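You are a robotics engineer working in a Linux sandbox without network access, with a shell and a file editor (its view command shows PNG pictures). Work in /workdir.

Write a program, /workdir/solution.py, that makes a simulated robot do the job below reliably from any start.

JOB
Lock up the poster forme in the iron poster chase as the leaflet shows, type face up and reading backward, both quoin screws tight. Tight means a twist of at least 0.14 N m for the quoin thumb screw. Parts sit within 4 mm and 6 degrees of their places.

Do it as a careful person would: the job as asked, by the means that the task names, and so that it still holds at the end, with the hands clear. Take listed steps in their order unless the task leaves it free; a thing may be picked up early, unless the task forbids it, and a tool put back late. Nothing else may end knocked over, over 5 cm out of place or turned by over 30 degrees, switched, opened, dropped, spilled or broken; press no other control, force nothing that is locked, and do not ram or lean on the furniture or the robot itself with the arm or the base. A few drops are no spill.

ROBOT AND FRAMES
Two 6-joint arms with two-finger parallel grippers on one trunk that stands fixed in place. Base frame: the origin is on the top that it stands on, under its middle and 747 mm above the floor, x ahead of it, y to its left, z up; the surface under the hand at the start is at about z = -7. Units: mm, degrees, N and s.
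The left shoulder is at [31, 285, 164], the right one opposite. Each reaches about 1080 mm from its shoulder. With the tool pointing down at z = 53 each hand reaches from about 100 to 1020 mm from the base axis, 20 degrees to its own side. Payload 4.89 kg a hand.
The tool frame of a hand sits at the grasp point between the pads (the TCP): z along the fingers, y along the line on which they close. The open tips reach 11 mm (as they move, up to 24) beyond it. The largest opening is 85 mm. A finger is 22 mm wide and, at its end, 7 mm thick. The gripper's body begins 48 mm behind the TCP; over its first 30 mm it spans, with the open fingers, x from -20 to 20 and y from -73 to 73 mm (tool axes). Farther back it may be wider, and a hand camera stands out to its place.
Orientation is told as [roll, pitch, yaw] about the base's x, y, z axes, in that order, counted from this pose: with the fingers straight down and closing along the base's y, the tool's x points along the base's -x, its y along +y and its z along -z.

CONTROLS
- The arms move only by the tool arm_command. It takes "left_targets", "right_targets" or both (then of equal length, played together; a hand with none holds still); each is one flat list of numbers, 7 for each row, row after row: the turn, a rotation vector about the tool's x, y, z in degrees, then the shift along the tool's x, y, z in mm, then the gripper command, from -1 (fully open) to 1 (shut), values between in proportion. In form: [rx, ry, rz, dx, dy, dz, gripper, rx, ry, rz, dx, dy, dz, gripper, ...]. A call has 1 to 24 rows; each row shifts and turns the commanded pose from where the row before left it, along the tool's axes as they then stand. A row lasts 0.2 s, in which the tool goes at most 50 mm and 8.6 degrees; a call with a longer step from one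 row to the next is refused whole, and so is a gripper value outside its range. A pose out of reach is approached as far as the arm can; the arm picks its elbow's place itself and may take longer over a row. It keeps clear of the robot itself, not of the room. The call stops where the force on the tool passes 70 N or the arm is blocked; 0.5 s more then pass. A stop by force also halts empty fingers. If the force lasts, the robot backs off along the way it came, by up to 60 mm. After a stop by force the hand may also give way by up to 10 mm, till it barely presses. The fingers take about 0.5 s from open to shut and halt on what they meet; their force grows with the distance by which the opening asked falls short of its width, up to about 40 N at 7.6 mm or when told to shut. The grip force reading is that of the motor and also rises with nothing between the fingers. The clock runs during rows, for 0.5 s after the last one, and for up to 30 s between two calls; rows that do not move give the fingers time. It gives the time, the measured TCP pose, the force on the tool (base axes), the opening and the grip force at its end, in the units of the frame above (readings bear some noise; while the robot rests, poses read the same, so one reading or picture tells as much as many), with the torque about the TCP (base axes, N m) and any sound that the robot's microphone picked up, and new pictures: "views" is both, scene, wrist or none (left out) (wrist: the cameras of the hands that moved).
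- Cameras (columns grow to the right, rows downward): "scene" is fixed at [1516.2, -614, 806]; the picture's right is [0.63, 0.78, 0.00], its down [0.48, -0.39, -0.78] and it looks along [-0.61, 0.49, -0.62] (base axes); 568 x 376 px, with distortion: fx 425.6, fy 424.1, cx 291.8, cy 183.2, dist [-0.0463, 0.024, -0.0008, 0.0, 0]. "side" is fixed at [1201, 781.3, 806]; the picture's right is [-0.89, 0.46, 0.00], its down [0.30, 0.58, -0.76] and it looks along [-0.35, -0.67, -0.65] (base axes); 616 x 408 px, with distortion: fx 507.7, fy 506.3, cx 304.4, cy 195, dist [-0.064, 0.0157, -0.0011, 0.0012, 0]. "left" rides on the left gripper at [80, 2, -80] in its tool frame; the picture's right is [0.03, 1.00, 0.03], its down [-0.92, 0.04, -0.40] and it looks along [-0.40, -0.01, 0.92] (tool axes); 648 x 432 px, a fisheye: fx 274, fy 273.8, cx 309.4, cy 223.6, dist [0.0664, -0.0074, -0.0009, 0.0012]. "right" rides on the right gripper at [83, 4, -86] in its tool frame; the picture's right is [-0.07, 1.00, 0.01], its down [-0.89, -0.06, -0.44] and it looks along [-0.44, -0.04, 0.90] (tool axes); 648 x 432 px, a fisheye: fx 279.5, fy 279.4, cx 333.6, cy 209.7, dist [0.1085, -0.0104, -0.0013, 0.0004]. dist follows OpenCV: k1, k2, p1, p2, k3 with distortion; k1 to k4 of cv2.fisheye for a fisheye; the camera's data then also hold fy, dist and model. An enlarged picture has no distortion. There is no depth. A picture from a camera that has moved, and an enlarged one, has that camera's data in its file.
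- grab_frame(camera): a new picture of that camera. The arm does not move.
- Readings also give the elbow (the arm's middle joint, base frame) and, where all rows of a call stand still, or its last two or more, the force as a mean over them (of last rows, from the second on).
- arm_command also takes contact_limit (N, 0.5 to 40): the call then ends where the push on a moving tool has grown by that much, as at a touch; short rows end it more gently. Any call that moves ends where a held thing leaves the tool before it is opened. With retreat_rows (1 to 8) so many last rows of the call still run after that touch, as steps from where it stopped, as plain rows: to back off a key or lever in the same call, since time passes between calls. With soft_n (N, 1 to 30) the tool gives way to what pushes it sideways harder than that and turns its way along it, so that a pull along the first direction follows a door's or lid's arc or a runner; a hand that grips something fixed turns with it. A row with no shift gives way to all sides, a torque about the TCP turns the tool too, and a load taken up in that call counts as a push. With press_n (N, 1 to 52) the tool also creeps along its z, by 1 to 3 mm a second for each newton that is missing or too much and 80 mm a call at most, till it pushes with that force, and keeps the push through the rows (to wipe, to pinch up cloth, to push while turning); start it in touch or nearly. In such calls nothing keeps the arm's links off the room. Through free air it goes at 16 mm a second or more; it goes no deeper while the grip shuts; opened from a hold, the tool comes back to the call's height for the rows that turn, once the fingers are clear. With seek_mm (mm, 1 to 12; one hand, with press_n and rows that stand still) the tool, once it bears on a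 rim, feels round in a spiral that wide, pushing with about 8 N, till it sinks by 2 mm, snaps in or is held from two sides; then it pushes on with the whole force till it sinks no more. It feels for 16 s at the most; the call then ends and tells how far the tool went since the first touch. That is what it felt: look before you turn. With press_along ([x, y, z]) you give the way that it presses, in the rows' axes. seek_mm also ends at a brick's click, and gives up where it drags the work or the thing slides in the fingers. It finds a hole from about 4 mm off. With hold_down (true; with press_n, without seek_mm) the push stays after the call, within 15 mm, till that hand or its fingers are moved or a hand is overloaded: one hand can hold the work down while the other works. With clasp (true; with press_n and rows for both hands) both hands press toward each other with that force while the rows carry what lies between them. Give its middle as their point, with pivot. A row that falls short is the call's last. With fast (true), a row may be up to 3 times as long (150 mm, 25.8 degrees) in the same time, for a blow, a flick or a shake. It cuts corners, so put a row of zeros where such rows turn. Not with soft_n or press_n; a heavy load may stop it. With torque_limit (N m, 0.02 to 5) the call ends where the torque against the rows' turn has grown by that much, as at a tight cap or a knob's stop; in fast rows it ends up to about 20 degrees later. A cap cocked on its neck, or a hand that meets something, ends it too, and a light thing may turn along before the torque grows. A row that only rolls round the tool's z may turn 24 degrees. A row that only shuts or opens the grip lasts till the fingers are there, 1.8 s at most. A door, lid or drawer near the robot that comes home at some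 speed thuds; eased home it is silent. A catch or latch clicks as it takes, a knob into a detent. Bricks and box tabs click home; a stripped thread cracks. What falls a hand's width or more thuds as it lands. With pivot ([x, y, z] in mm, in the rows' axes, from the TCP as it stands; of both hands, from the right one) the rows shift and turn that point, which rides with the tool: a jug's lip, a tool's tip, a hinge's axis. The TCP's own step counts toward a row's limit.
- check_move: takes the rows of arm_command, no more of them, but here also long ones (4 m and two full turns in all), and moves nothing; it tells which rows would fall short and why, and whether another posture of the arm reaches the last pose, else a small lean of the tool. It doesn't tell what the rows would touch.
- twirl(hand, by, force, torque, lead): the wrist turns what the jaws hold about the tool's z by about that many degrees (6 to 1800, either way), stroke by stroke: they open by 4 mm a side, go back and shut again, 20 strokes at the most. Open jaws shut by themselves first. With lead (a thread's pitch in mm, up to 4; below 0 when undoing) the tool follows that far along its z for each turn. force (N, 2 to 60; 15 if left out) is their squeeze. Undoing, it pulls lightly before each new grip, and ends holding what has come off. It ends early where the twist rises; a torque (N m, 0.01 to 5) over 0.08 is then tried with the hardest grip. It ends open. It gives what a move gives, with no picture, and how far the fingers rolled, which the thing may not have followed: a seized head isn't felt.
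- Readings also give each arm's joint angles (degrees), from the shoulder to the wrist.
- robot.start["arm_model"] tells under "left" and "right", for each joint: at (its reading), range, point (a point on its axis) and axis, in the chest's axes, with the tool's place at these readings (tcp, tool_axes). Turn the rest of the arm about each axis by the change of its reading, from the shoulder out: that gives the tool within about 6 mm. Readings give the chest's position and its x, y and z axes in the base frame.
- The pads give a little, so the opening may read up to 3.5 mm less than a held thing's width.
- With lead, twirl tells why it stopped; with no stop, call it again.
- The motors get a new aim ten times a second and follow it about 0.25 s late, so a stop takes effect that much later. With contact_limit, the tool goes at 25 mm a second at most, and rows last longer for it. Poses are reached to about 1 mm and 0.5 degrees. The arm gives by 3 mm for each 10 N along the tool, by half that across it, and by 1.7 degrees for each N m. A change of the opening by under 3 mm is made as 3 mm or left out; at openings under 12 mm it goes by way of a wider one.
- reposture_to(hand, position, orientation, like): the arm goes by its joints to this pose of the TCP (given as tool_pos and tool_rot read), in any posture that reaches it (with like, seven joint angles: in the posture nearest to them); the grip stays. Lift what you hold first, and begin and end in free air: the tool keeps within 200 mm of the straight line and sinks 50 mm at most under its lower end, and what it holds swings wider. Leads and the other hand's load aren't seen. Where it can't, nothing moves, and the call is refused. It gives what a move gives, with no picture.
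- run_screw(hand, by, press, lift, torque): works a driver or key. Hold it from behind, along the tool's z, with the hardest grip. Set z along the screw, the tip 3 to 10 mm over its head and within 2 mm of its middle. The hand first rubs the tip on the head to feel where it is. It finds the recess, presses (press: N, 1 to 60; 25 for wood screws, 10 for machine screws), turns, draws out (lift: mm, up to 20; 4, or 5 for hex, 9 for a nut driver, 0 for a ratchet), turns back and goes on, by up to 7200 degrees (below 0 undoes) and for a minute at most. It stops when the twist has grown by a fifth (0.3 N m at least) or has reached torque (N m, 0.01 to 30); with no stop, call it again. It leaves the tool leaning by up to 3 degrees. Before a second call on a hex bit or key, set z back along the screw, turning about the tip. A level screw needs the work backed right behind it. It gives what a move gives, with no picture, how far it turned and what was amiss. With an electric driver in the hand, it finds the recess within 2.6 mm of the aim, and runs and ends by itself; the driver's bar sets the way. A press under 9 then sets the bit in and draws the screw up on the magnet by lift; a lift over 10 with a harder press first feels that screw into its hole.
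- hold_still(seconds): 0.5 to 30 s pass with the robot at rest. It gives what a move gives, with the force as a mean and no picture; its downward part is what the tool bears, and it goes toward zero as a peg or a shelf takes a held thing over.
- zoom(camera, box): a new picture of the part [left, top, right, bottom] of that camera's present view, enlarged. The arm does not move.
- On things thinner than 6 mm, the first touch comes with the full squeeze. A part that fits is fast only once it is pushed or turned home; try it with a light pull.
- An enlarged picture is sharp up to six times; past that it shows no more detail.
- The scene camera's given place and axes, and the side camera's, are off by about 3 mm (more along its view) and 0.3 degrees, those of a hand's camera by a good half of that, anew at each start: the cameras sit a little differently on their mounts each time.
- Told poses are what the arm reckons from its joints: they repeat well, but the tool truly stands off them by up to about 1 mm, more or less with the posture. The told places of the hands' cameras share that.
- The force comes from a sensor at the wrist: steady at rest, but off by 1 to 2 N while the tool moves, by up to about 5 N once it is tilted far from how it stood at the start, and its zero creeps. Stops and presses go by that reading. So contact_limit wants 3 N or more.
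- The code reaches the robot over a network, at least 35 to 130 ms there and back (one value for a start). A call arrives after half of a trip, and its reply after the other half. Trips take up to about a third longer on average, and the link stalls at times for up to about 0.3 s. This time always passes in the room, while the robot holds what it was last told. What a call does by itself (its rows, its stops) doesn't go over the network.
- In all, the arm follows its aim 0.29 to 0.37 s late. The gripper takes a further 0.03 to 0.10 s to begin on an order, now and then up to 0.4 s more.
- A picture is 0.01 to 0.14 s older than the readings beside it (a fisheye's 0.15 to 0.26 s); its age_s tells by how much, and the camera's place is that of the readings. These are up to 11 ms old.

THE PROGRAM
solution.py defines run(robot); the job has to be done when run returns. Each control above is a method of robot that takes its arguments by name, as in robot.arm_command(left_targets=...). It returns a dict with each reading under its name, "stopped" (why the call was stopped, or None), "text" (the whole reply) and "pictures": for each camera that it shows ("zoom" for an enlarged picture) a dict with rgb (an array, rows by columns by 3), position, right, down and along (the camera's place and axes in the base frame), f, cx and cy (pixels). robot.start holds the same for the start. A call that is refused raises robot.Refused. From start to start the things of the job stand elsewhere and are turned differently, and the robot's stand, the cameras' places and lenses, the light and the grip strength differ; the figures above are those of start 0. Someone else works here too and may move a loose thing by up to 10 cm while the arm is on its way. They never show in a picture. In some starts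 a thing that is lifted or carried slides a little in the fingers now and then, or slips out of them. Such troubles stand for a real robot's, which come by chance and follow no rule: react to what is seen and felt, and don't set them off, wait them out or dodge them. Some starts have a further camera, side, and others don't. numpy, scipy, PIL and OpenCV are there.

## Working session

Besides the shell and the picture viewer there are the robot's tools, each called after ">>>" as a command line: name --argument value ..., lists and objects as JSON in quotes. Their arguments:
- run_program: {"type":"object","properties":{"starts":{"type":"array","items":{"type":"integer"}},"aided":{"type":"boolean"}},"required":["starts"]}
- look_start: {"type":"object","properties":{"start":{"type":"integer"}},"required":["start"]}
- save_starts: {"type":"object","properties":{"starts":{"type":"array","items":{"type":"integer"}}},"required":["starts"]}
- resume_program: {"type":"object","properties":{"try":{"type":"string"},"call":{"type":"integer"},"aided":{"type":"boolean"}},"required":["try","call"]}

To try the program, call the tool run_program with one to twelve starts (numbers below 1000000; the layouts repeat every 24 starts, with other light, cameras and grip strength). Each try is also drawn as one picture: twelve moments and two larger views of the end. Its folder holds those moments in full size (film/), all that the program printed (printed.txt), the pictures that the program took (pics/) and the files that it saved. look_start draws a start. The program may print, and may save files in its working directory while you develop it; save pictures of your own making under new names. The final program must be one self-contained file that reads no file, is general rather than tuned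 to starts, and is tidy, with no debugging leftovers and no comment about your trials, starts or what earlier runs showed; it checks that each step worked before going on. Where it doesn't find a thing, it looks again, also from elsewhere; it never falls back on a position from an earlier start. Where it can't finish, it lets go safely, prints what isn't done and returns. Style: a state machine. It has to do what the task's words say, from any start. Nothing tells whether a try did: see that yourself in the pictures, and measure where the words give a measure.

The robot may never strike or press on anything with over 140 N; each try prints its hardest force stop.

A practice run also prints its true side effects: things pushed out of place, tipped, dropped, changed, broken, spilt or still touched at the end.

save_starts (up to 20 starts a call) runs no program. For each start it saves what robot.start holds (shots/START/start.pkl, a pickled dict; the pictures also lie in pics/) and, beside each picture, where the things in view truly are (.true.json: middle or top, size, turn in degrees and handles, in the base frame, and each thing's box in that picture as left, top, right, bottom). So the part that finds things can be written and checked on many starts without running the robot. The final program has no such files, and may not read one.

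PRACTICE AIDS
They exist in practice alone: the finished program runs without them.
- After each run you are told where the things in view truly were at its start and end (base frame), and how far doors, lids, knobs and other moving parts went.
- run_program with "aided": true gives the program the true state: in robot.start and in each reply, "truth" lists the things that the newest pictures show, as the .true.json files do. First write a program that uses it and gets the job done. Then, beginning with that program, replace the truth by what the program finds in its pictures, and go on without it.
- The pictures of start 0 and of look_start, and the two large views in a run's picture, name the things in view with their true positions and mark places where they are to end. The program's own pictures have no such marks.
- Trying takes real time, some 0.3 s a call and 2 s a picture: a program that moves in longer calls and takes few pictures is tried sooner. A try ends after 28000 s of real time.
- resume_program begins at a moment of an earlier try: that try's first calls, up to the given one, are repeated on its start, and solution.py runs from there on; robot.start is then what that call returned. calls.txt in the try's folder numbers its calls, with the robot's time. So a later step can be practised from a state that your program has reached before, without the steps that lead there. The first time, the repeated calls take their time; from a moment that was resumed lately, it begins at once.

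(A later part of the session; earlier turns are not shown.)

```bash
cd /workdir && cat src/80_job.py
```

```text
# ----------------------------------------------------------------------------
# The job, as a state machine
# ----------------------------------------------------------------------------
HALFWAY = 7
PATIENCE, TOLL = 18.0, 0.08  # for each step of the leaflet, and what each state takes of it


class State(Enum):
    GET_BEARINGS = auto()
    MEASURE_CHASE = auto()
    SURVEY = auto()
    CHOOSE = auto()
    SEARCH = auto()
    RAKE = auto()
    PLAN = auto()
    FETCH = auto()
    DELIVER = auto()
    PUSH = auto()
    LOOSEN = auto()
    TIGHTEN = auto()
    INSPECT = auto()
    RECOVER = auto()
    LEAVE = auto()
    END = auto()


class Job:
    """Each state is the method of its name, which returns the next state."""

    def __init__(self, robot):
        self.bench = Bench()
        self.rig = Rig(robot, self.bench)
        self.planner = Planner(self.rig)
        self.raking = Raking(self.planner)
        self.hands = Hands(self.planner)
        self.wide, self.searched = [], []
        self.part, self.move = None, None
        self.inspected = None
        self.margin = 8.0
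        self.raking_from = 1  # the step from which parts are brought into reach ahead of their turn
        self.spent, self.plans, self.stuck = Counter(), Counter(), Counter()

    def run(self, state=State.GET_BEARINGS):
        while state is not State.END:
            self.spent[self.bench.step] += TOLL
            if self.spent[self.bench.step] > PATIENCE:
                state = State.LEAVE
            note(self,state)#D
            try:
                state = getattr(self, state.name.lower())()
            except Setback as setback:
                print(f"Setback: {setback}.")
                self.spent[self.bench.step] += setback.weight
                state = State.RECOVER

    @property
    def busy_arm(self):
        return next((arm for arm in self.rig.arms if arm.held), None)

    def get_bearings(self):
        """Find the chase and the cards from afar, with the hands raised."""
        bench, rig = self.bench, self.rig
        for arm in rig.arms:
            arm.slide(Z * max(430 - arm.pose[2, 3], 30), 40)
        afar = [View(rig.arms[0].call("grab_frame", camera=name)["pictures"][name]) for name in rig.fixed]
        self.wide += [*afar, *(rig.look_around(arm) for arm in rig.arms)]
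        sights = [find_chase(view, (100, -800), (1200, 800), 7, 5) for view in self.wide[-2 - len(afar):]]
        bench.chase, bench.scale, support = max(sights, key=last)
        print('chase',f([s[2] for s in sights],2))#D
        if support < 0.7:
            raise Setback("the chase is not in sight")
        bench.cards = find_cards(self.wide, bench.chase, bench.top)
        if len(bench.cards) < 2 and self.spent[bench.step] < 2:
            raise Setback("a card may be out of sight")
        return State.MEASURE_CHASE

    def feel_bed(self, arm):
        """The height of the chase's bed by this arm's readings, or None if it can't get there."""
        spots = lattice((-55, -20, 20, 55), (-50, -10, 30), range(0, 360, 30)).reshape(-1, 3)
        poses = self.bench.chase @ flats(*spots.T[:2], tip_reach(0), spots[:, 2]) @ DOWN
        space = self.rig.space(arm)
        rooms = np.min([space.arm_room(arm.linkage.postures(shift(Z * z) @ poses), 0) for z in (-5, 45)], 0)
        if rooms.max() < 4:
            return None
        effort = norm((arm.linkage.postures(poses) - arm.posture) * EFFORT)
        arm.asked = 0.0
        self.rig.go(arm, shift(Z * 45) @ poses[np.argmax(np.minimum(rooms, 25) - effort / 100)])
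        arm.slide(Z * -20)
        if not arm.feel(Z * -50, 3):
            raise Setback("the chase's bed was not felt")
        arm.slide(Z * 3)
        arm.feel(Z * -8, 3, 0.7)
        height = arm.pose[2, 3] - tip_reach(0)
        print('bed',arm.name,round(height,2),arm.force,round(self.bench.chase[2,3],1))#D
        arm.slide(Z * 50)
        arm.asked = WIDE
        return height

    def measure_chase(self):
        """Look at the empty chase from all sides and touch it; that also sets the hands' cameras right."""
        bench, views, heights = self.bench, [], {}
        for arm in self.rig.arms:
            own = []
            for distance in (290, 210, 210, 210):
                own += filter(None, [self.rig.visit(bench.chase[:3, 3], 150, distance, [arm], own)])
            if own and not views:
                spans = dict(x=14, y=14, z=12, rz=2)
                bench.chase = fit(own, CHASE.scaled(bench.scale), bench.chase, spans)[0]
            height = self.feel_bed(arm) if own else None
            if height is not None:
                heights[arm] = height
            views += own
        if not heights:
            raise Setback("the chase is out of reach")
        bench.chase[2, 3] = next(iter(heights.values()))
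        offsets = {arm: Z * (heights.get(arm, bench.chase[2, 3]) - bench.chase[2, 3]) for arm in self.rig.arms}
        bench.chase, bench.scale, support, hands = calibrate(views, bench.chase, bench.scale, offsets)
        print('calibrated',round(support,2),round(bench.scale,3),[h[1].round(1) for h in hands.values()])#D
        if support < 0.7:
            raise Setback("the chase was not seen well")
        for arm, (correction, offset) in hands.items():
            arm.correction, arm.offset = correction, offset
        exact = [view for view in self.wide if view.arm]
        for view in exact:
            view.arm.correct(view)
        bench.cards = max(find_cards(self.wide, bench.chase, bench.top, exact), bench.cards, key=len)
        bench.lay_out()
        return State.SURVEY

    def survey(self):
        """Find all the loose parts from above; those that seem toppled are left for a closer look."""
        bench, views = self.bench, []
        for spot in ((400, -60), (0, -150), (-400, -40)):
            views += filter(None, [self.rig.visit(carry(bench.chase, [*spot, 0]), 270, 420)])
        corners = Box.between([-700, -420, 0], [700, 330, 0]).at(bench.chase).points(1e4)
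        identify(Chart(views, corners.min(0), corners.max(0), 2), bench.parts, bench.top, bench.low(), ("screw", "block"))
        bench.note_extent()
        for part in bench.loose():
            if part.pose[2, 2] < 0.9:
                part.forget()
        return State.CHOOSE

    def choose(self):
        """Decide what the first step of the leaflet that is still open needs."""
        bench = self.bench
        self.part = next((part for part in bench.steps if part.pose is None), None)
        if self.part:
            return State.SEARCH
        if self.busy_arm:
            return State.RAKE
        locks = {quoin: (stick, screw) for stick, quoin, screw in bench.locks()}
        for quoin, (_, screw) in locks.items():
            screw.place[:2, 3] = (quoin.pose if quoin.near_place(15, 6) else quoin.place)[:2, 3]
        for bench.step, self.part in enumerate(bench.steps):
            part = self.part
            stick, screw = locks.get(part, (None, None))
            slack = 6 if part.kind == "screw" else 3.3 if part.home or part in map(first, locks.values()) else 2.5
            if part.near_place(slack, 3):
                continue
            if screw and screw.near_place(6, 3) and part.near_place(15, 6):
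                screw.home = False
                continue
            if part.kind in ("quoin", "screw") and self.inspected != part.kind:
                return State.INSPECT
            if stick and not stick.home:
                self.part = stick
                return State.PUSH
            if part.kind not in ("quoin", "screw") and part.near_place(WITHIN_A_PUSH, 8):
                return State.PUSH
            return State.RAKE if self.wanted_nearer() else State.PLAN
        self.part = next((screw for _, screw in locks.values() if not screw.home), None)
        if self.part:
            return State.TIGHTEN
        return State.LEAVE if self.inspected == "all" else State.INSPECT

    def wanted_nearer(self):
        """The parts out of reach that are needed now or in this half of the forme."""
        bench = self.bench
        needed = bench.steps[bench.step:HALFWAY if bench.step < HALFWAY else None]
        needed = needed if bench.step >= self.raking_from else needed[:1]
        far = [part for part in bench.loose() if not (bench.in_chase(part.middle) or self.planner.in_reach(part))]
        lacking = Counter(part.kind for part in needed) - Counter(part.kind for part in bench.loose(far))
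        return [part for part in far if part.kind in lacking]

    def search(self):
        """Look for a lost part: round the spot where it was last seen, and then all over the bench."""
        bench, part = self.bench, self.part
        spots = [carry(bench.chase, [x, y, 0]) for x in (0, -240, -480, 240, 480) for y in (-200, 70 * bool(x))]
        if part.last_seen is not None:
            spots = sorted([part.last_seen, *spots], key=lambda spot: norm(spot - part.last_seen))
        for spot in spots:
            centre, views = np.array([*spot[:2], bench.top]), []
            for _ in range(1 + (spot is part.last_seen or bench.in_chase(spot))):
                views += filter(None, [self.rig.visit(centre, 190, 290, shun=[*views, *self.searched])])
            self.searched += views
            if views:
                bench.take_stock(views, centre, [arm.held for arm in self.rig.arms])
            if part.pose is not None:
                self.searched.clear()
                print('  found',f([*part.pose[:3,3],heading(part.pose[:,0])],0),f(part.pose[2,2],2))#D
                return State.CHOOSE
        raise Setback(f"the {part.name} was not found", 7)

    def rake(self):
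        """Bring parts into reach, one stroke at a time; get a rake if the fingers won't do."""
        arm, wanted = self.busy_arm, self.wanted_nearer()
        if arm:
            far = [part for part in self.bench.loose([arm.held, *wanted]) if not self.planner.in_reach(part)]
            for part in (*wanted, *far):
                strokes = (self.raking.stroke(arm, part, arm.held, arm.hold, self.margin - less) for less in (0, 2))
                stroke = next(filter(None, strokes), None)
                if stroke and (part in wanted or stroke.gain > 35):
                    return self.sweep(stroke)
            return self.free_hand(arm)
        nudges = [stroke for part in wanted for stroke in self.raking.nudges(part)]
        for stroke in nudges:
            if self.planner.in_reach(stroke.part, stroke.end):
                return self.sweep(stroke)
        self.margin = 8.0
        self.move = next(filter(None, (self.raking.next_move(part, self.margin, 14) for part in wanted)), None)
        if self.move:
            return State.FETCH
        if self.bench.step < len(self.bench.steps) - 6 and all(part.kind != self.part.kind for part in wanted):
            self.raking_from = self.bench.step + 1
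            return State.CHOOSE
        self.move = next(filter(None, self.last_resorts(wanted)), None)
        if self.move:
            return State.FETCH
        if not nudges:
            raise Setback(f"the {wanted[0].name} is out of reach", 7)
        return self.sweep(nudges[0])

    def last_resorts(self, wanted):
        """Moves for parts that no rake brings in easily: to make room round them, and to do with less of it."""
        planner, raking = self.planner, self.raking
        planner.margin = MARGIN
        yield from map(planner.clear_away, wanted)
        yield from map(planner.make_room, wanted)
        far = [other for part in wanted for other in self.bench.crowding(part)
               if other not in wanted and not planner.in_reach(other)]
        self.margin = 3.0
        yield from (raking.next_move(part, self.margin, 14) for part in (*wanted, *far))
        planner.margin = LEAST_MARGIN
        yield from map(planner.clear_away, wanted)
        yield from (raking.next_move(part, self.margin, 0) for part in wanted)

    def sweep(self, stroke):
        self.hands.sweep(stroke)
        self.raking.idle.clear()
        return State.CHOOSE

    def free_hand(self, arm):
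        self.move = self.planner.lay_down(arm)
        if self.move is None:
            raise Setback(f"there is nowhere to put the {arm.held.name} down")
        return State.DELIVER

    def plan(self):
        """Find the next move of the part, or of its twin if that is easier; failing that, make room round it."""
        part, others = self.part, self.bench.loose([self.part])
        self.plans[part] += 1
        self.planner.margin = np.interp(self.plans[part], (3, 5), (MARGIN, LEAST_MARGIN))
        for stray in (other for other in others if self.bench.plate.distance(other.middle) < -3):
            self.move = self.planner.clear_away(stray)
            if self.move:
                return State.FETCH
            if self.bench.in_chase(stray.middle) and self.stuck[stray] < 5:
                self.part = stray
                return State.LOOSEN
        self.move = self.planner.next_move(part)
        if self.move is None and self.bench.in_chase(part.middle):
            return State.LOOSEN
        for twin in (other for other in others if other.kind == part.kind and not self.bench.in_chase(part.middle)):
            part.pose, twin.pose = twin.pose, part.pose
            move = self.planner.next_move(part)
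            if move and (self.move is None or move.cost < self.move.cost):
                self.move = move
            else:
                part.pose, twin.pose = twin.pose, part.pose
        if self.move is None or (self.plans[part] > 3 and self.move.cost > 2 * DETOUR):
            self.move = self.planner.make_room(part) or self.move
        if self.move:
            return State.FETCH
        self.planner.reached[part.kind, part.pose.tobytes()] = False
        raise Setback(f"no hand can take the {part.name}")

    def fetch(self):
        print(' ',self.move.part.kind,self.move.arm.name,f([self.move.cost,self.move.grasp.cost],0),'in' if self.move.setting else 'rake' if self.move.goal is None else 'stage')#D
        self.planner.failed.append(self.move.part.pose @ self.move.grasp.pose)
        self.hands.pick(self.move.arm, self.move.part, self.move.grasp)
        self.planner.failed.clear()
        return State.DELIVER

    def deliver(self):
        if self.move.goal is None:
            return State.CHOOSE
        if self.move.onward:
            self.hands.hand_over(self.move)
            self.move = self.move.onward
            return State.DELIVER
        if not self.move.setting:
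            self.hands.put_aside(self.move)
        elif self.move.part.kind == "screw":
            self.hands.seat(self.move)
        else:
            self.hands.put_in(self.move)
        return State.CHOOSE

    def push(self):
        """Push the part across its row or along it; the side stick leaves the foot quoin some room at first."""
        part, ((_, foot_quoin, _), (side_stick, _, _)) = self.part, self.bench.locks()
        x, y, _ = carry(inverse(part.place), part.pose[:3, 3])
        along = abs(x) > max(1.5, -y)
        way = -np.sign(x) * part.place[:3, 0] if along else part.place[:3, 1]
        short = (0.1 if along else 0 if foot_quoin.near_place(4, 6) else 1.8) * (part is side_stick)
        offer = self.planner.push(part, way)
        if offer:
            self.hands.push(part, way, short, *offer)
            part.home &= not along
        elif part.near_place(3.3, 3):
            part.home = True
        else:
            offer = self.planner.drag(part, way)
            if offer is None:
                return State.PLAN
            self.hands.drag(part, *offer)
            self.hands.look_at(offer[0], part)
        return State.CHOOSE

    def loosen(self):
        """Draw a part that is stuck in the chase clear, unless a second look at it comes first."""
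        part = self.part
        self.stuck[part] += 1
        offer = self.planner.drag_clear(part) if self.stuck[part] > 1 or part.pose[2, 2] < 0.9 else None
        if offer:
            self.hands.drag(part, *offer)
        part.forget()
        raise Setback(f"the {part.name} is hard to take where it lies", 0.7)

    def tighten(self):
        self.hands.tighten(self.part, next(quoin for _, quoin, screw in self.bench.locks() if screw is self.part))
        self.inspected = None
        return State.CHOOSE

    def inspect(self):
        """Check all that lies in the chase."""
        bench, views = self.bench, []
        for _ in range(2):
            views += filter(None, [self.rig.visit(bench.chase[:3, 3], 120, 200, shun=views)])
        bench.check_forme(views)
        self.inspected = self.part.kind if self.part else "all"
        return State.CHOOSE

    def recover(self):
        """Lift the hands clear, and put down what they hold."""
        for arm in self.rig.arms:
            if not arm.held and arm.asked < arm.opening - 3:
                arm.grip(arm.opening + 6)
            if arm.pose[2, 3] < self.bench.top + 75:
                arm.slide(Z * HOVER)
        if not self.bench.parts:
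            return State.GET_BEARINGS
        if not self.bench.lying():
            return State.SURVEY
        self.inspected = None
        return self.free_hand(self.busy_arm) if self.busy_arm else State.CHOOSE

    def leave(self):
        """Let go, take the hands away, and tell what is not done."""
        for arm in sorted(self.rig.arms, key=lambda one: one.pose[2, 3]):
            with suppress(Setback):
                if arm.held:
                    arm.feel(Z * (self.bench.top - arm.pose[2, 3]), 3, 4)
                    self.hands.let_go(arm, 12)
                elif arm.asked < arm.opening - 3:
                    arm.grip(arm.opening + 6)
                arm.slide(Z * HOVER)
                self.rig.go(arm, arm.linkage.poses(PARKED)[0], WIDE)
        undone = [f"the {part.name} is not in its place" for part in self.bench.steps if not part.near_place(4, 6)]
        undone += ["a screw is not tight" for part in self.bench.steps if part.kind == "screw" and not part.home]
        if not self.bench.steps:
            undone = ["the chase was not found"]
        print(f"Not done: {'; '.join(undone)}." if undone else "The forme is locked up.")
        say(f"Not done: {undone[0]}" if undone else "locked", {k:round(v) for k,v in self.spent.items() if v>2})#D
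        return State.END


def run(robot):
    Job(robot).run()
```

```bash
cd /workdir && cat src/70_skills.py
```

```text
# ----------------------------------------------------------------------------
# Handling a part: taking it, putting it down, pushing it, screwing it tight
# ----------------------------------------------------------------------------
TIGHT, TWIST = 0.14, 0.22
TWIRL = 240  # degrees, after which the hand is set over the screw anew


class Hands:
    def __init__(self, planner):
        self.planner, self.rig, self.bench = planner, planner.rig, planner.bench

    def look_at(self, arm, part, play=5.0):
        """Find a part closely from where the hand is; if it isn't where it was, it is forgotten."""
        view = self.rig.look(arm, surroundings(part, part.pose))
        if self.bench.shows(view, part) and not self.bench.confirm([view], part, play):
            raise Setback(f"the {part.name} is not where it was")

    def pick(self, arm, part, grasp):
        self.rig.go(arm, shift(Z * HOVER) @ part.pose @ grasp.pose, min(grasp.width + 35, WIDE))
        expected = part.pose
        self.look_at(arm, part)
        if norm(turn_between(expected, part.pose)) > 30 or norm((part.pose - expected)[:3, 3]) > 20:
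            raise Setback(f"the {part.name} does not lie as it was thought to", 0.3)
        spare = next((spare for spare in ((10, 7, 5) if any(grasp.lean) else (18, 12, 8, 5))
                      if self.planner.costs(arm, part, [part.pose], [grasp], spare + 1, 2)[0, 0] < np.inf), None)
        if spare is None:
            raise Setback(f"there is no room round the {part.name}")
        tool = part.pose @ grasp.pose
        arm.asked = grasp.width + spare
        across = (part.pose @ grasp.squared.pose)[:3, 1]
        arm.settle(shift(unit(Z - across[2] * across) * (np.ptp(part.hull.points(1e3)[:, 2]) + 6)) @ tool, 0.7)
        if arm.feel_to(tool, 5, 4):
            raise Setback(f"the fingers met something beside the {part.name}")
        self.shut(arm, part, grasp, tool @ inverse(grasp.squared.pose))
        arm.slide(Z * HOVER, 14)
        self.study_hold(arm)

    def shut(self, arm, part, grasp, pose):
        """Shut the jaws on a part that is at this pose between them."""
        arm.grip(grasp.width + 3)
        arm.grip(grasp.width - 10)
        print('  grip',f([grasp.width,arm.opening,arm.read('finger_force')]),'err',f(arm.pose[:3,3]-(pose@grasp.squared.pose)[:3,3]),'F',f(arm.force),'lean',f(norm(np.array(grasp.lean,float)),0))#D
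        if not -4.5 < arm.opening - grasp.width < 2 + norm(np.array(grasp.lean)) / 6:
            part.forget()
            raise Setback(f"the jaws did not shut on the {part.name}")
        arm.held, arm.hold = part, inverse(arm.pose) @ pose
        arm.gripped, part.home = min(arm.opening, grasp.width), False

    def study_hold(self, arm):
        """See how the part lies in the jaws; tells whether the picture shows that."""
        part, pads = arm.held, shift(Z * (tip_reach(arm.opening) - PAD_DEPTH))
        view = self.rig.look(arm, surroundings(part, arm.pose @ arm.hold), at_load=True)
        shape, tries = part.shape.at(inverse(pads) @ arm.hold), []
        overhangs = norm(shape.hull.pose[:3, 3]) > 22
        guesses = [(1, 0.08, 0), (3, 0, 0), (7, 0, 0)] + [(7, -0.05, -16), (7, -0.05, 16)] * bool(overhangs)
        for play, bonus, pitch in guesses:
            moved = arm.pose @ pads @ turn(Y * pitch)
            rough, fine = dict(x=play, z=0.8 * play), dict(x=0.7, y=0.7)
            if overhangs:
                rough.update(ry=1.3 * play)
            if part.kind != "screw":
                fine.update(ry=1, rx=1, rz=1.5)
            for spans in (rough, fine):
                moved, _, support = fit([view], shape, moved, spans)
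            tries.append((support + bonus, inverse(arm.pose) @ moved @ inverse(pads) @ arm.hold))
        dump('hold',view,part,arm.pose@pads,inverse(pads)@arm.hold); before=arm.hold#D
        support, hold = max(tries, key=first)
        d=inverse(pads)@hold@inverse(before)@pads; print('  hold',f(d[:3,3]),'r',f(turn_between(np.eye(4),d)),f([t[0] for t in tries],2))#D
        if support > 0.4:
            arm.hold = hold
        return support > 0.4

    def let_go(self, arm, spare=5.0):
        part, arm.held = arm.held, None
        part.pose = self.bench.settled(part, arm.pose @ arm.hold)
        arm.grip(arm.opening + spare)
        arm.slide(Z * HOVER, 10)

    def carry_over(self, arm, goal, height=HOVER, exactly=True):
        """Bring the held part over a pose, allowing for how it lies in the jaws."""
        above = shift(Z * height) @ goal
        self.rig.go(arm, above @ inverse(arm.hold))
        if not self.study_hold(arm) and exactly:
            raise Setback(f"the {arm.held.name} lies askew in the jaws")
        self.rig.make_sure_of_room(arm, [above, goal] @ inverse(arm.hold))
        arm.settle(above @ inverse(arm.hold))

    def lower(self, arm, goal, beyond=3.0):
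        """Lower the held part until it bears; returns how far it stayed over its goal."""
        def height():
            return (arm.pose @ arm.hold)[2, 3] - goal[2, 3]

        if not arm.feel_to(shift(Z * 3) @ goal @ inverse(arm.hold), 4, 4):
            arm.feel(Z * -(height() + beyond), 3, 1.2)
        print('  lowered',f(height()),'off',f(carry(inverse(goal),(arm.pose@arm.hold)[:3,3])),'F',f(arm.force))#D
        return height()

    def put_aside(self, move):
        self.carry_over(move.arm, move.goal, exactly=False)
        height = self.lower(move.arm, move.goal, 9)
        if height > 13:
            raise Setback(f"something is in the way of the {move.part.name}")
        self.let_go(move.arm, 12)
        if height > 6:
            self.look_at(move.arm, move.part)

    def hand_over(self, move):
        giver, part, taker, grasp = move.arm, move.part, move.onward.arm, move.onward.grasp
        self.carry_over(giver, move.goal, 0, exactly=False)
        pose = giver.pose @ giver.hold
        taker.asked = grasp.width + 20
        self.rig.drive(taker, taker.linkage.postures(pose @ grasp.pose @ shift(Z * -STANDOFF))[0])
        if taker.feel_to(pose @ grasp.pose, 4, 4):
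            taker.straight(taker.pose @ shift(Z * -STANDOFF))
            raise Setback(f"the {taker.name} hand did not get round the {part.name}")
        self.shut(taker, part, grasp, pose)
        giver.held = None
        giver.grip(giver.opening + 20)
        giver.straight(giver.pose @ shift(Z * -STANDOFF))
        self.study_hold(taker)

    def put_in(self, move):
        arm, part, setting = move.arm, move.part, move.setting
        for nudge in setting.nudges:
            goal = shift(part.place[:3, :2] @ nudge) @ move.goal
            self.carry_over(arm, goal, HOVER - setting.drop)
            if not (arm.feel_to(goal @ inverse(arm.hold)) if setting.drop else self.lower(arm, goal) > 5):
                break
            arm.slide(Z * 20)
        else:
            raise Setback(f"the {part.name} does not go down into the chase")
        if setting.slid:
            arm.slide(Z * 1.0)
            arm.feel(part.place[:3, 0] * -(5 + nudge[0]), 3, 1.0)
            print('  slid',f(carry(inverse(part.place),(arm.pose@arm.hold)[:3,3])),'F',f(arm.force))#D
        self.let_go(arm)
        self.look_at(arm, part, 3)

    def seat(self, move):
        """Stand a screw in its boss, where it sinks as far as the thread."""
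        arm, part = move.arm, move.part
        self.carry_over(arm, move.goal, 14)
        if self.lower(arm, move.goal, 10) > -5:
            arm.play([arm.pose] * 3, press_n=4, seek_mm=3, press_along=(-arm.pose[2, :3]).tolist())
        sunk = carry(inverse(part.place), (arm.pose @ arm.hold)[:3, 3])
        print('  sunk',f(sunk))#D
        if not -11 < sunk[2] < -4.5 or norm(sunk[:2]) > 6:
            raise Setback("the screw did not enter its hole")
        self.let_go(arm, 12)
        part.pose = part.place @ shift(Z * -self.bench.scale * FREE_DEPTH)
        self.look_at(arm, part, 3)

    def tighten(self, part, quoin):
        """Slide a quoin home by its screw, run the screw down, and try it with more than the twist asked for."""
        pitch, lowest = self.bench.scale * PITCH, part.place[2, 3] - self.bench.scale * STEM
        arm, grasp = self.planner.turning_hold(part, flat(*quoin.place[:2, 3], lowest, heading(part.pose[:, 0])))
        self.rig.go(arm, shift(Z * HOVER) @ part.pose @ grasp.pose, grasp.width + 25)
        self.look_at(arm, part, 3)
        arm.asked = grasp.width + 10
        arm.settle(shift(Z * 16) @ part.pose @ grasp.pose)
        if arm.feel_to(part.pose @ grasp.pose):
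            raise Setback("the fingers met something beside the screw")
        way = quoin.place[:3, 0] * (quoin.place[:3, 0] @ (quoin.place - part.pose)[:3, 3])
        if norm(way) > 2:
            arm.grip(grasp.width - 10)
            arm.feel(way, 6, 1.0)
            arm.grip(grasp.width + 10)
            part.pose = shift(way) @ part.pose
        quoin.pose = quoin.place
        for _ in range(16):
            stopped = arm.call("twirl", hand=arm.name, by=TWIRL, torque=TWIST, lead=pitch)["stopped"]
            print('  twirl',stopped and stopped[:20],arm.readings.get('fingers rolled'),f((arm.pose-part.pose@grasp.pose)[:3,3]),f(arm.posture[3:5]),arm.opening)#D
            part.pose = shift(Z * max(-pitch * TWIRL / 360, lowest - part.pose[2, 3])) @ part.pose
            arm.grip(grasp.width + 10)
            arm.settle(part.pose @ grasp.pose, 0.8)
            if stopped and self.bears_twist(arm, grasp.width):
                part.pose, part.home = shift(Z * (lowest - part.pose[2, 3])) @ part.pose, True
                break
        arm.slide(Z * HOVER)
        if not part.home:
            part.forget()
            raise Setback("the screw does not come tight")

    def bears_twist(self, arm, width):
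        """Whether the screw between the jaws resists a twist safely over the one that counts as tight."""
        def twist():
            return np.mean([arm.call("hold_still", seconds=0.5)[f"{arm.name}_moment"][2] for _ in range(2)])

        slack, found = twist(), 0.0
        arm.grip(width - 10)
        for _ in range(14 * (arm.opening > width - 4.5)):
            arm.play([arm.pose @ turn(Z * 1.0)])
            found = twist() - slack
            print('  twist',f(found,3),f(arm.posture[5]),arm.opening)#D
            if found > (TIGHT + TWIST) / 2:
                break
        arm.grip(width + 10)
        return found > (TIGHT + TWIST) / 2

    def push(self, part, way, short, arm, pose, opening, length):
        """Push a part in the chase until it bears, or until it is `short` of its place."""
        self.rig.go(arm, shift(Z * HOVER) @ pose, opening)
        arm.settle(shift(Z * 24) @ pose, 0.6)
        if arm.feel_to(pose, 4, 3):
            raise Setback(f"the fingers met something behind the {part.name}")
        start = arm.pose
        touched = arm.feel(way * (length - short if short else length + 3), 6, 1.6)
        print('  pushed',touched,'open',opening,f([length,way@(arm.pose-start)[:3,3]]),'F',f(arm.force))#D
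        part.pose = shift(way * (way @ (part.place - part.pose)[:3, 3] - short)) @ part.pose
        part.home = touched or not short
        arm.slide(way * -min(way @ (arm.pose - start)[:3, 3], 7), 4)
        arm.slide(Z * HOVER)
        arm.grip(60)
        self.look_at(arm, part, 3)

    def drag(self, part, arm, pose, way):
        """Draw a part a little way with the finger tips on its top."""
        self.rig.go(arm, shift(Z * HOVER) @ pose, 0.0)
        arm.settle(shift(Z * 22) @ pose, 0.6)
        arm.feel(Z * -27, 3, 1.2)
        pressing = dict(press_n=6, press_along=(-arm.pose[2, :3]).tolist())
        arm.play([shift(max(share, 0) * way) @ arm.pose for share in np.linspace(-0.4, 1, 15)], **pressing)
        print('  dragged',f((arm.pose-pose)[:3,3]),'F',f(arm.force))#D
        part.pose = shift(way) @ part.pose
        arm.slide(Z * HOVER)
        arm.grip(60)

    def sweep(self, stroke):
        """Make a stroke with the rake or the shut fingers; where the part has gone is then to be seen."""
        arm, part, start = stroke.arm, stroke.part, stroke.start
        if arm.held:
            rake = start @ arm.hold
            self.carry_over(arm, rake, exactly=False)
            start = rake @ inverse(arm.hold)
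        else:
            self.rig.go(arm, shift(Z * HOVER) @ start, 0.0)
        expected = part.middle
        self.look_at(arm, part)
        start = shift(part.middle - expected) @ start
        if arm.feel_to(start, 3, 4):
            raise Setback(f"something is in the way beside the {part.name}")
        arm.feel(stroke.way, 10, 5)
        print('  swept',part.kind,arm.name,arm.held and arm.held.kind,f([stroke.gain,norm(stroke.way)],0),'err',f(arm.pose[:3,3]-start[:3,3]-stroke.way),'to',f([*stroke.end[:2,3],heading(stroke.end[:,0])],0))#D
        arm.slide(unit(stroke.way) * -6, 4)
        part.pose = stroke.end
        part.forget()
        arm.slide(Z * HOVER)
```

```bash
cd /workdir && cat src/60_grasps.py
```

```text
# ----------------------------------------------------------------------------
# Choosing grasps, and where to put a part down to take it anew
# ----------------------------------------------------------------------------
HOVER, PAD_DEPTH, FINGER_GAP, SHALLOW = 40.0, 9.0, 16.0, 6.5
STANDOFF = 60.0  # from where a hand comes in to take a part over
MARGIN, LEAST_MARGIN = 6.0, 2.5  # the room that an arm keeps round it: as a rule, and where there is no other way
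DETOUR = 300.0  # the cost of putting a part down and taking it anew


@dataclass(eq=False)
class Grasp:
    """The tool's pose in a part's frame when the jaws are shut on it."""
    pose: np.ndarray
    width: float
    cost: float
    lean: tuple = (0, 0, 0)

    @property
    def squared(self):
        """The grasp once the jaws have turned the part square to them."""
        pads = shift(Z * (tip_reach(self.width) - PAD_DEPTH))
        return Grasp(self.pose @ pads @ turn(self.lean) @ inverse(pads), self.width, self.cost)

    def suits(self, rest):
        """Whether the gripper stays clear of the ground when the part rests so."""
        tool = rest @ self.squared.pose
        balls = placed_balls(tool[None], hand_balls(self.width))[0]
        return (balls[:, 2] - balls[:, 3]).min() > 10 and carry(tool, tip_corners(self.width))[:, 2].min() > 1.5


def bite(width, tip, tilt=0.0, flip=0.0):
    """The tool over the origin, closing along y, with its lowest corner at the height `tip`."""
    angle = np.radians(abs(tilt))
    height = tip + PAD_DEPTH * np.cos(angle) + FINGER_WIDTH / 2 * np.sin(angle)
    return shift(Z * height) @ turn(Y * tilt) @ turn(Z * flip) @ DOWN @ shift(Z * (PAD_DEPTH - tip_reach(width)))


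def head_grasps(part, yaws, tilts):
    """Grasps across a screw's head; the tilts count from its axis."""
    width, middle = part.shape.size[0], part.shape.solids[0].pose[:3, 3]
    jaws = DOWN @ shift(Z * (3.5 - tip_reach(width)))
    return [Grasp(flat(*middle, yaw) @ turn(Y * tilt) @ turn(Z * flip) @ jaws, width, abs(tilt))
            for yaw, tilt, flip in itertools.product(yaws, tilts, (0, 180))]


def tip_corners(opening):
    return np.vstack([box.points(1e3) for box in fingers(opening)[::2]])


def screw_grasps(part, rest):
    """The grasps across a screw's head that come from above, raised where the tips would touch the bench."""
    grasps = []
    for grasp in head_grasps(part, range(0, 180, 15), range(-180, 180, 10)):
        tool = rest @ grasp.pose
        if abs(tool[2, 1]) < 0.3 and tool[2, 2] < -0.45:
            rise = max(2.5 - carry(tool, tip_corners(grasp.width + 8))[:, 2].min(), 0)
            cost = 100 * (1 + tool[2, 2] + abs(tool[2, 1])) + 4 * rise
            grasps.append(Grasp(inverse(rest) @ shift(Z * rise) @ tool, grasp.width, cost))
    return grasps


def carrying_grasps(part, rest):
    """The ways to take a part squarely when it lies on one of its faces."""
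    if part.kind == "screw":
        return screw_grasps(part, rest)
    box, grasps = part.boxes(np.eye(4))[0], []
    size, middle = np.abs(rest[:3, :3] @ (2 * box.half)), carry(rest, box.pose[:3, 3])
    tips = [2.5, 6.0]
    for yaw in (0, 90):
        length, width = size[1::-1] if yaw == 90 else size[:2]
        endwise = abs(toward(yaw + 90) @ rest[:3, 2]) > 0.5
        if width > 60:
            continue
        offsets = np.linspace(-1, 1, 7) * (length / 2 - 10) if length > 60 else np.array([0, -1, 1]) * min(length / 3.5, 8)
        for offset, tilt, flip, tip in itertools.product(offsets, range(-55, 56, 11), (0, 180), tips):
            if not (endwise and part.kind == "quoin" and abs(offset) < 25):
                pose = inverse(rest) @ flat(*middle[:2], 0, yaw) @ shift(X * offset) @ bite(width, tip, tilt, flip)
                grasps.append(Grasp(pose, width, abs(tilt) / 2 + abs(offset) + 8 * (tip - tips[0])))
    return grasps


def leaning_grasps(part, rest):
    """Grasps whose jaws come down a little askew, for a narrow part that no hand can take squarely."""
    grasps = []
    for grasp, angle in itertools.product(carrying_grasps(part, rest)[::2], (-12, -6, 6, 12)):
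        if grasp.width < 22 and part.kind != "screw":
            tool, pads = rest @ grasp.pose, shift(Z * (tip_reach(grasp.width) - PAD_DEPTH))
            lean, rise = angle * np.cross(tool[:3, 1], Z) @ tool[:3, :3], np.radians(abs(angle)) * (grasp.width / 2 + 11)
            pose = inverse(rest) @ shift(Z * rise) @ tool @ pads @ turn(-lean) @ inverse(pads)
            grasps.append(Grasp(pose, grasp.width, grasp.cost + 4 * abs(angle), lean))
    return grasps


def passing_holds(part, rest, arms):
    """A sample of the ways to take a part on one face that also let it stand upright."""
    grasps = [grasp for grasp in carrying_grasps(part, rest) if grasp.suits(rest) and grasp.suits(part.rests()[0])]
    return thinned(sorted(((grasp.cost, arm, grasp, None) for grasp in grasps for arm in arms), key=first), 30)


@dataclass
class Setting:
    """How a part goes into the chase: the grasps that suit, and the poses at which it is let go."""
    grasps: list
    poses: list
    nudges: tuple = ((0, 0),)  # shifts to try in turn if it doesn't go down
    slid: bool = False
    drop: float = 0.0

    @staticmethod
    def of(part, bench):
        """Most parts are slid along their row in the jaws, a finger's room off, to be pushed across it later.

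        The last two sticks have no such room and are let go just over it; a quoin is held by its boss.
        """
        (_, width, height), scale = 2 * part.shape.solids[0].half, bench.scale
        tilts, offsets, yaws, spins, tip = (0, -9, 9, -18, 18, -27, 27), (0, -12, 12), (0,), (0, 180), 2.5
        nudges, slid, drop, start = ((0, 0), (2.5, 0), (6, 0)), True, 0.0, [2.5, -FINGER_GAP, 0]
        if part.kind in GLYPHS:
            offsets, spins = (0, -5, 5), (0, 180) if part.kind == "I" else (0,)
        elif part.kind == "quoin":
            width, tip, slid, start = 2 * scale * BOSS_RADIUS, height + 1.2, False, 0 * X
            tilts, offsets, yaws = (0, -6, 6), (0,), (0, 90)
            nudges = ((0, 0), (0, -0.9), (0, 0.9), (-1, 0), (1, 0))
        elif part.kind == "screw":
            grasps = head_grasps(part, range(0, 180, 30), (0, -15, 15, -30, 30, -45, 45, -55, 55))
            return Setting(grasps, [part.place @ turn(Z * spin) for spin in range(0, 360, 20)])
        elif part in map(first, bench.locks()):
            tip, slid = height - SHALLOW, False
            drop = scale * TYPE_HIGH + 1.2 - tip
            nudges, start = ((0, 0), (0, -2)), [3.5, -3, drop] if part.kind == "beech stick" else [0, -5.5, drop]
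        grasps = [Grasp(turn(Z * yaw) @ shift(X * offset) @ bite(width, tip, tilt, flip), width,
                        abs(tilt) + abs(offset) + yaw / 6)
                  for yaw, offset, tilt, flip in itertools.product(yaws, offsets, tilts, (0, 180))]
        return Setting(grasps, [part.place @ flat(*start, spin) for spin in spins], nudges, slid, drop)


@dataclass
class Move:
    """One hand takes a part to a pose: its place, given a setting, or else a stage. With no goal it keeps it.

    Given an onward move, the goal is in the air, where the other hand takes the part over.
    """
    arm: Arm
    part: Part
    grasp: Grasp
    goal: np.ndarray
    cost: float = 0.0
    setting: Setting = None
    onward: "Move" = None


class Planner:
    def __init__(self, rig):
        self.rig, self.bench = rig, rig.bench
        self.margin = MARGIN
        self.reached = {}
        self.failed = []  # poses of the tool at which a part could not be taken

    def in_reach(self, part, pose=None):
        """Whether a hand could take the part, where it lies or at a pose, if no other part were in the way."""
        pose = part.pose if pose is None else pose
        key = part.kind, pose.tobytes()
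        if key not in self.reached:
            rest = Part(part.kind, part.shape, pose).rest
            grasps = carrying_grasps(part, rest) + leaning_grasps(part, rest)
            self.reached[key] = any(self.costs(arm, part, [pose], grasps, 8, 8, self.bench.parts).min() < np.inf
                                    for arm in self.rig.arms)
        return self.reached[key]

    def costs(self, arm, part, poses, grasps, spare=6.0, margin=6.0, without=()):
        """For each pose of the part and each grasp, how awkward it is; infinite where it can't be."""
        space, table = self.rig.space(arm, [part, *without]), np.full((len(poses), len(grasps)), np.inf)
        for width in {grasp.width for grasp in grasps}:
            which = [index for index, grasp in enumerate(grasps) if grasp.width == width]
            tools = (np.array(poses)[:, None] @ np.array([grasps[index].pose for index in which])).reshape(-1, 4, 4)
            postures, costs = arm.linkage.postures(tools), np.full(len(tools), np.inf)
            room = space.arm_room(postures, width + 16)
            free = room > margin
            room[free] = np.minimum(room[free], space.arm_room(postures[free] + [0, 0, HOVER, 0, 0, 0], width + 35))
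            free = room > margin
            if free.any():
                space.floor -= 10
                tips = space.tip_room(tools[free], [*fingers(width), *fingers(width + spare)])
                space.floor += 10
                lowest = tools[free, 2] @ np.insert(tip_corners(width), 3, 1, 1).T
                tips[lowest.min(1) < space.floor + 1.5] = 0
                strain = 2 * np.maximum(18 - room[free], 0) + 3 * np.maximum(5 - tips, 0)
                costs[free] = np.where(tips > 0.2, strain + awkwardness(postures[free]), np.inf)
            failures = sum(norm(((tools - tool) * [60, 60, 60, 1]).reshape(-1, 16)) < 25 for tool in self.failed)
            table[:, which] = np.where(failures < 2, costs + 60 * failures, np.inf).reshape(len(poses), -1)
        return table + [grasp.cost for grasp in grasps]

    def holds(self, part, poses, grasps, spare=6.0, margin=None):
        """Each way to hold the part at one of the poses, as cost, arm, grasp and pose, the best first."""
        found = []
        for arm in self.rig.arms:
            table = self.costs(arm, part, poses, grasps, spare, margin or self.margin)
            found += [(column.min(), arm, grasp, poses[column.argmin()])
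                      for grasp, column in zip(grasps, table.T) if column.min() < np.inf]
        return sorted(found, key=first)

    def first_holds(self, part):
        """The ways to take a part where it lies."""
        return (self.holds(part, [part.pose], carrying_grasps(part, part.rest))
                or self.holds(part, [part.pose], leaning_grasps(part, part.rest)))

    def best_holds(self, part, poses, holds, margin):
        """For each pose, the least cost among the holds, and which hold has it."""
        table = np.full((len(poses), len(holds)), np.inf)
        for arm in self.rig.arms:
            which = [index for index, hold in enumerate(holds) if hold[1] is arm]
            if which and len(poses):
                grasps = [holds[index][2].squared for index in which]
                table[:, which] = self.costs(arm, part, poses, grasps, 14, margin)
        table += [hold[0] for hold in holds]
        return table.min(1), table.argmin(1)

    def stages(self, part, rest, shun):
        """Free poses on the bench or in the chase for a part on one face, in batches, those on its way first."""
        bench = self.bench
        spots = carry(bench.chase, lattice(np.arange(-520, 521, 26), np.arange(-260, 201, 26), [0]).reshape(-1, 3))
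        spots[:, 2] = bench.ground(spots)
        yaws = heading(bench.chase[:, 0]) + np.arange(0, 360, 15)
        poses = flats(*spots.T, yaws[:, None]).reshape(-1, 4, 4) @ rest
        levels, hull = poses[:, 2, 3] - rest[2, 3], part.shape.hull
        cores = placed_balls(poses, np.insert(Box(hull.pose, hull.half * 0.6).points(25), 3, 0, 1))[..., :3]
        free = (bench.supports(cores) & (np.abs(bench.ground(cores) - levels[:, None]) < 1)).all(1)
        for level in set(np.rint(levels[free])):
            on_it = free & (np.rint(levels) == level)
            low = [box for box in bench.low([part]) if box.points(1e4)[:, 2].max() > level + 1.5]
            space = Space(None, [TRUNK, *BASES, *bench.tall(), *shun], low, level - 30, None)
            free[on_it] = space.tip_room(poses[on_it], [hull], 14) > 9
        poses = poses[free]
        detour = norm(poses[:, :3, 3] - part.middle) + 1.3 * norm(poses[:, :3, 3] - part.place[:3, 3])
        detour += 60 * np.random.default_rng().random(len(poses)) + 8 * levels[free]
        return np.array_split(poses[np.argsort(detour)], len(poses) // 200 + 1)

    def stage(self, part, rest, starts, onward=(), cost=0.0, shun=()):
        """The move that takes a part by one of the first holds to a stage where one of the onward ones suits."""
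        starts = thinned([start for start in starts if start[2].suits(rest)], 30)
        for margin, batch in itertools.product((10, self.margin), self.stages(part, rest, shun) if starts else ()):
            there, which = self.best_holds(part, batch, starts, margin)
            batch, there, which = (values[there < np.inf] for values in (batch, there, which))
            total = there + (self.best_holds(part, batch, onward, margin)[0] if onward else 0)
            if (total < np.inf).any():
                _, arm, grasp, _ = starts[which[total.argmin()]]
                return Move(arm, part, grasp, batch[total.argmin()], cost + total.min())
        return None

    def move_toward(self, part, ends, setting=None):
        """The first move on a part's way into one of the holds; None if no hand can take it."""
        grasps = [grasp for grasp in dict.fromkeys(end[2] for end in ends) if abs((part.pose @ grasp.pose)[2, 1]) < 0.05]
        starts = {start[1:3]: start[0] for start in self.holds(part, [part.pose], grasps)}
        direct = [Move(arm, part, grasp, goal, cost + starts[arm, grasp], setting)
                  for cost, arm, grasp, goal in ends if (arm, grasp) in starts]
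        if direct:
            return min(direct, key=lambda move: move.cost)
        starts = self.first_holds(part)
        if not starts:
            return None
        upright, *others = part.rests()
        arms = {end[1] for end in ends}
        plans = [(upright, thinned(ends, 12))]
        if setting or arms.isdisjoint(start[1] for start in starts):
            plans += [(upright, passing_holds(part, upright, arms))]
        if setting:
            plans += [(upright, []), *((rest, passing_holds(part, rest, self.rig.arms)) for rest in others)]
        moves = (self.stage(part, rest, starts, onward, DETOUR * count)
                 for count, (rest, onward) in enumerate(plans, 1) if onward or rest is upright)
        move = next(filter(None, moves), None)
        if move is None or (move.cost > 3 * DETOUR and self.margin < MARGIN):
            return self.hand_over(part, starts, ends, setting) or move
        return move

    def meeting(self, part, grasps):
        """A low pose in the air at which both arms can hold a part, each by its grasp; None if there is none."""
        (right, left), bench = self.rig.arms, self.bench
        hands = [placed_balls(grasp.pose[None], hand_balls(grasp.width + 20)) for grasp in grasps.values()]
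        across = (grasps[left].pose - grasps[right].pose)[:3, 3]
        if norm(across) < 50 or gaps(hands[0], hands[1][0]) < 30:
            return None
        up = -unit(grasps[left].pose[:3, 2] + grasps[right].pose[:3, 2])
        ahead, frame = unit(np.cross(across, up)), np.eye(4)
        frame[:3, :3] = [ahead, np.cross(up, ahead), up]
        spots = lattice(range(400, 1001, 50), (-140, -70, 0, 70, 140), bench.top + np.arange(110, 400, 45))
        turns = lattice((0, -20, 20), (0, -20, -40), (0, -35, 35)).reshape(-1, 3)
        spots, ways = spots.reshape(-1, 3), np.array([turn(vector) @ frame for vector in turns])
        poses = (flats(*spots.T, 0)[:, None] @ ways).reshape(-1, 4, 4)
        costs = np.add.outer(spots[:, 2] + 200 * ~bench.supports(spots) + 50 * bench.in_chase(spots), norm(turns))
        poses = poses[np.argsort(costs.ravel())]
        for (arm, grasp), back in itertools.product(grasps.items(), (0, STANDOFF)):
            space, tools = self.rig.space(arm, [part]), poses @ grasp.pose @ shift(Z * -back)
            free = space.arm_room(arm.linkage.postures(tools), grasp.width + 20) > 20
            poses = poses[free & (space.tip_room(poses, [part.shape.hull.grown(20)], 30) > 25)]
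        for pose in poses:
            balls = [arm.balls(arm.linkage.postures(pose @ grasp.pose)[0]) for arm, grasp in grasps.items()]
            if gaps(balls[0][None], balls[1]) > 25:
                return pose
        return None

    def hand_over(self, part, starts, ends, setting):
        """The move that passes a long part to the other hand, for one of the holds or else to lay it down upright."""
        if part.kind not in RAKES:
            return None
        onward = [Move(arm, part, grasp, goal, cost, setting) for cost, arm, grasp, goal in thinned(ends, 12)]
        if part.rest[2, 2] < 0.9:
            onward += [Move(arm, part, grasp, None, cost + DETOUR)
                       for cost, arm, grasp, _ in passing_holds(part, part.rests()[0], self.rig.arms)]
        pairs = itertools.product(thinned(starts, 30), onward)
        for (cost, arm, grasp, _), move in sorted(pairs, key=lambda pair: pair[0][0] + pair[1].cost):
            pose = None if arm is move.arm else self.meeting(part, {arm: grasp.squared, move.arm: move.grasp})
            if pose is not None:
                return Move(arm, part, grasp, pose, cost + move.cost + 2 * DETOUR, onward=move)
        return None

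    def lay_down(self, arm):
        """A move that frees a hand of what it holds, level or else one end first; None if there is none."""
        part = arm.held
        held = [(0.0, arm, Grasp(inverse(arm.hold), arm.gripped, 0.0), None)]
        ways = [rest @ turn(pitch * arm.hold[1, :3]) for pitch in (0, 8, -8, 18, -18, 35, -35) for rest in part.rests()]
        moves = (self.stage(part, shift(Z * (height - carry(way, part.shape.edges)[..., 2].min())) @ way, held, shun=shun)
                 for way in ways for height in (0, 4, 8) for shun in ([self.bench.plate], []))
        return next(filter(None, moves), None)

    def clear_away(self, part, shun=()):
        """A move that takes a part to the open bench, off the boxes to shun; None if there is none."""
        holds = self.first_holds(part)
        return self.stage(part, part.rest, holds, shun=[self.bench.plate, *shun]) if holds else None

    def make_room(self, part):
        """A move that takes the nearest of the loose parts round this one away, or None."""
        moves = (self.clear_away(other, [part.hull.grown(130)]) for other in self.bench.crowding(part))
        return next(filter(None, moves), None)

    def next_move(self, part):
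        """The move that brings a part nearer to its place, or None if no hand can take it."""
        setting = Setting.of(part, self.bench)
        ends = self.holds(part, setting.poses, setting.grasps, 3.5)
        if not ends:
            raise Setback(f"no hand can get the {part.kind} to its place")
        if part.kind != "screw" or part.pose[2, 2] > -0.9:
            return self.move_toward(part, ends, setting)
        for _ in range(12):  # a screw on its head can be tipped to any side
            part.pose = part.pose @ turn(Z * 150)
            move = self.move_toward(part, ends, setting)
            if move:
                return move
        return None

    def turning_hold(self, screw, pose):
        """The arm and the grasp with which a screw can be run down to this pose, as nearly along it as can be."""
        for margin, tilt in ((2, 0), (2, 2), (2, 4), (-4, 4)):
            holds = self.holds(screw, [pose], head_grasps(screw, range(0, 180, 15), {-tilt, tilt}), margin=margin)
            if holds:
                return holds[0][1:3]
        raise Setback("no hand can get over the screw", 7)

    def push(self, part, way):
        """The best way to push a part in the chase home, as arm, first pose, opening and stroke; None if none."""
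        bench, offers = self.bench, []
        bed, wall, body = bench.chase[2, 3], bench.scale * LOW, part.shape.solids[0].at(part.pose)
        frame = flat(*body.pose[:2, 3], bed, heading(way))
        outline, (depth, breadth, _) = carry(inverse(frame), body.points(5)), np.abs(frame.T @ part.place)[:3, :3] @ body.half
        home = carry(inverse(frame), part.place[:3, 3])[0] - depth
        styles = [(90, opening, tip, cost) for opening in (0, 32)
                  for tip, cost in ((2.5, 10), (wall - 3.2, 20), (wall + 1.2, 25)) if tip < 2 * body.half[2] - 2]
        if part.kind not in GLYPHS:  # the fingers' flat sides push low down, so that a narrow part doesn't tip
            styles += [(0, 50, 2.0, -20), (0, 16, 2.0, -12), (25, 0, 2.0, -8), (-25, 0, 2.0, -8), (0, 50, wall - 3.2, 20)]
        for aside in breadth * np.array([0, -0.3, 0.3, -0.65, 0.65]):
            for (yaw, opening, tip, cost), tilt, flip in itertools.product(styles, range(-24, 25, 8), (0, 180)):
                pose = flat(0, aside, 0, yaw) @ bite(opening, tip, tilt, flip)
                points = carry(pose, np.vstack([box.points(2) for box in fingers(opening)]))
                front, low_front = (points[points[:, 2] < top, 0].max() for top in (part.shape.size[2], 2 * body.half[2]))
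                back = outline[np.abs(outline[:, 1] - aside) < np.ptp(points[:, 1]) / 2 + 3, 0].min()
                poses = np.array([frame @ shift(X * (x - front - 2)) @ pose for x in np.linspace(back, home, 3)])
                for arm in self.rig.arms:
                    space = self.rig.space(arm, [part])
                    room = space.arm_room(arm.linkage.postures([*poses, shift(Z * HOVER) @ poses[0]]), 60).min()
                    if room > 5 and space.tip_room(poses, fingers(opening)).min() > 0.8:
                        strain = cost + opening / 20 + abs(tilt) + 2 * max(15 - room, 0) + 2 * (front - low_front)
                        strain += norm((arm.linkage.postures(poses)[0] - arm.posture) * EFFORT) / 50
                        offers.append((strain, arm, poses[0], opening, home - back + 2 + front - low_front))
            if offers:
                return min(offers, key=first)[1:]
        return None

    def drag(self, part, way):
        """How to draw a part along with the finger tips on its top, as arm, pose and stroke; None if none."""
        spot, offers = part.middle + 2 * way + Z * np.ptp(part.hull.points(1e3)[:, 2]) / 2, []
        for arm, tilt, flip, length in itertools.product(self.rig.arms, range(-24, 25, 8), (0, 180), (12, 7, 3)):
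            pose = flat(*spot, heading(way) + 90) @ bite(0, 0, tilt, flip)
            space, poses = self.rig.space(arm, [part]), [pose, shift(way * length) @ pose, shift(Z * HOVER) @ pose]
            room = space.arm_room(arm.linkage.postures(poses), 60).min()
            if room > 5 and space.tip_room(poses, fingers(0)).min() > 0:
                offers.append((abs(tilt) - length, arm, pose, way * length))
        return min(offers, key=first)[1:] if offers else None

    def drag_clear(self, part):
        """The drag that best frees a part in the chase from the walls and its neighbours; None if there is none."""
        chase, outline = self.bench.chase, part.hull.points(10)
        beside = [box for box in self.bench.low([part]) if box.pose[2, 3] > chase[2, 3]]
        ways = sorted((chase[:3, :3] @ toward(yaw) for yaw in range(0, 360, 45)),
                      key=lambda way: sum(np.exp(-box.distance(outline + 12 * way) / 6).sum() for box in beside))
        return next(filter(None, (self.drag(part, way) for way in ways[:3])), None)


def spread_out(total, count):
    """Indices of the first few entries of a ranked list, and of a sample of the rest."""
    return np.unique(np.minimum(np.arange(count) + np.linspace(0, 1, count) ** 3 * max(total - count, 0), total - 1)
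                     .astype(int))


def thinned(holds, count):
    """A sample of each arm's ranked holds."""
    kept = []
    for arm in dict.fromkeys(hold[1] for hold in holds):
        own = [hold for hold in holds if hold[1] is arm]
        kept += [own[index] for index in spread_out(len(own), count)]
    return kept
```

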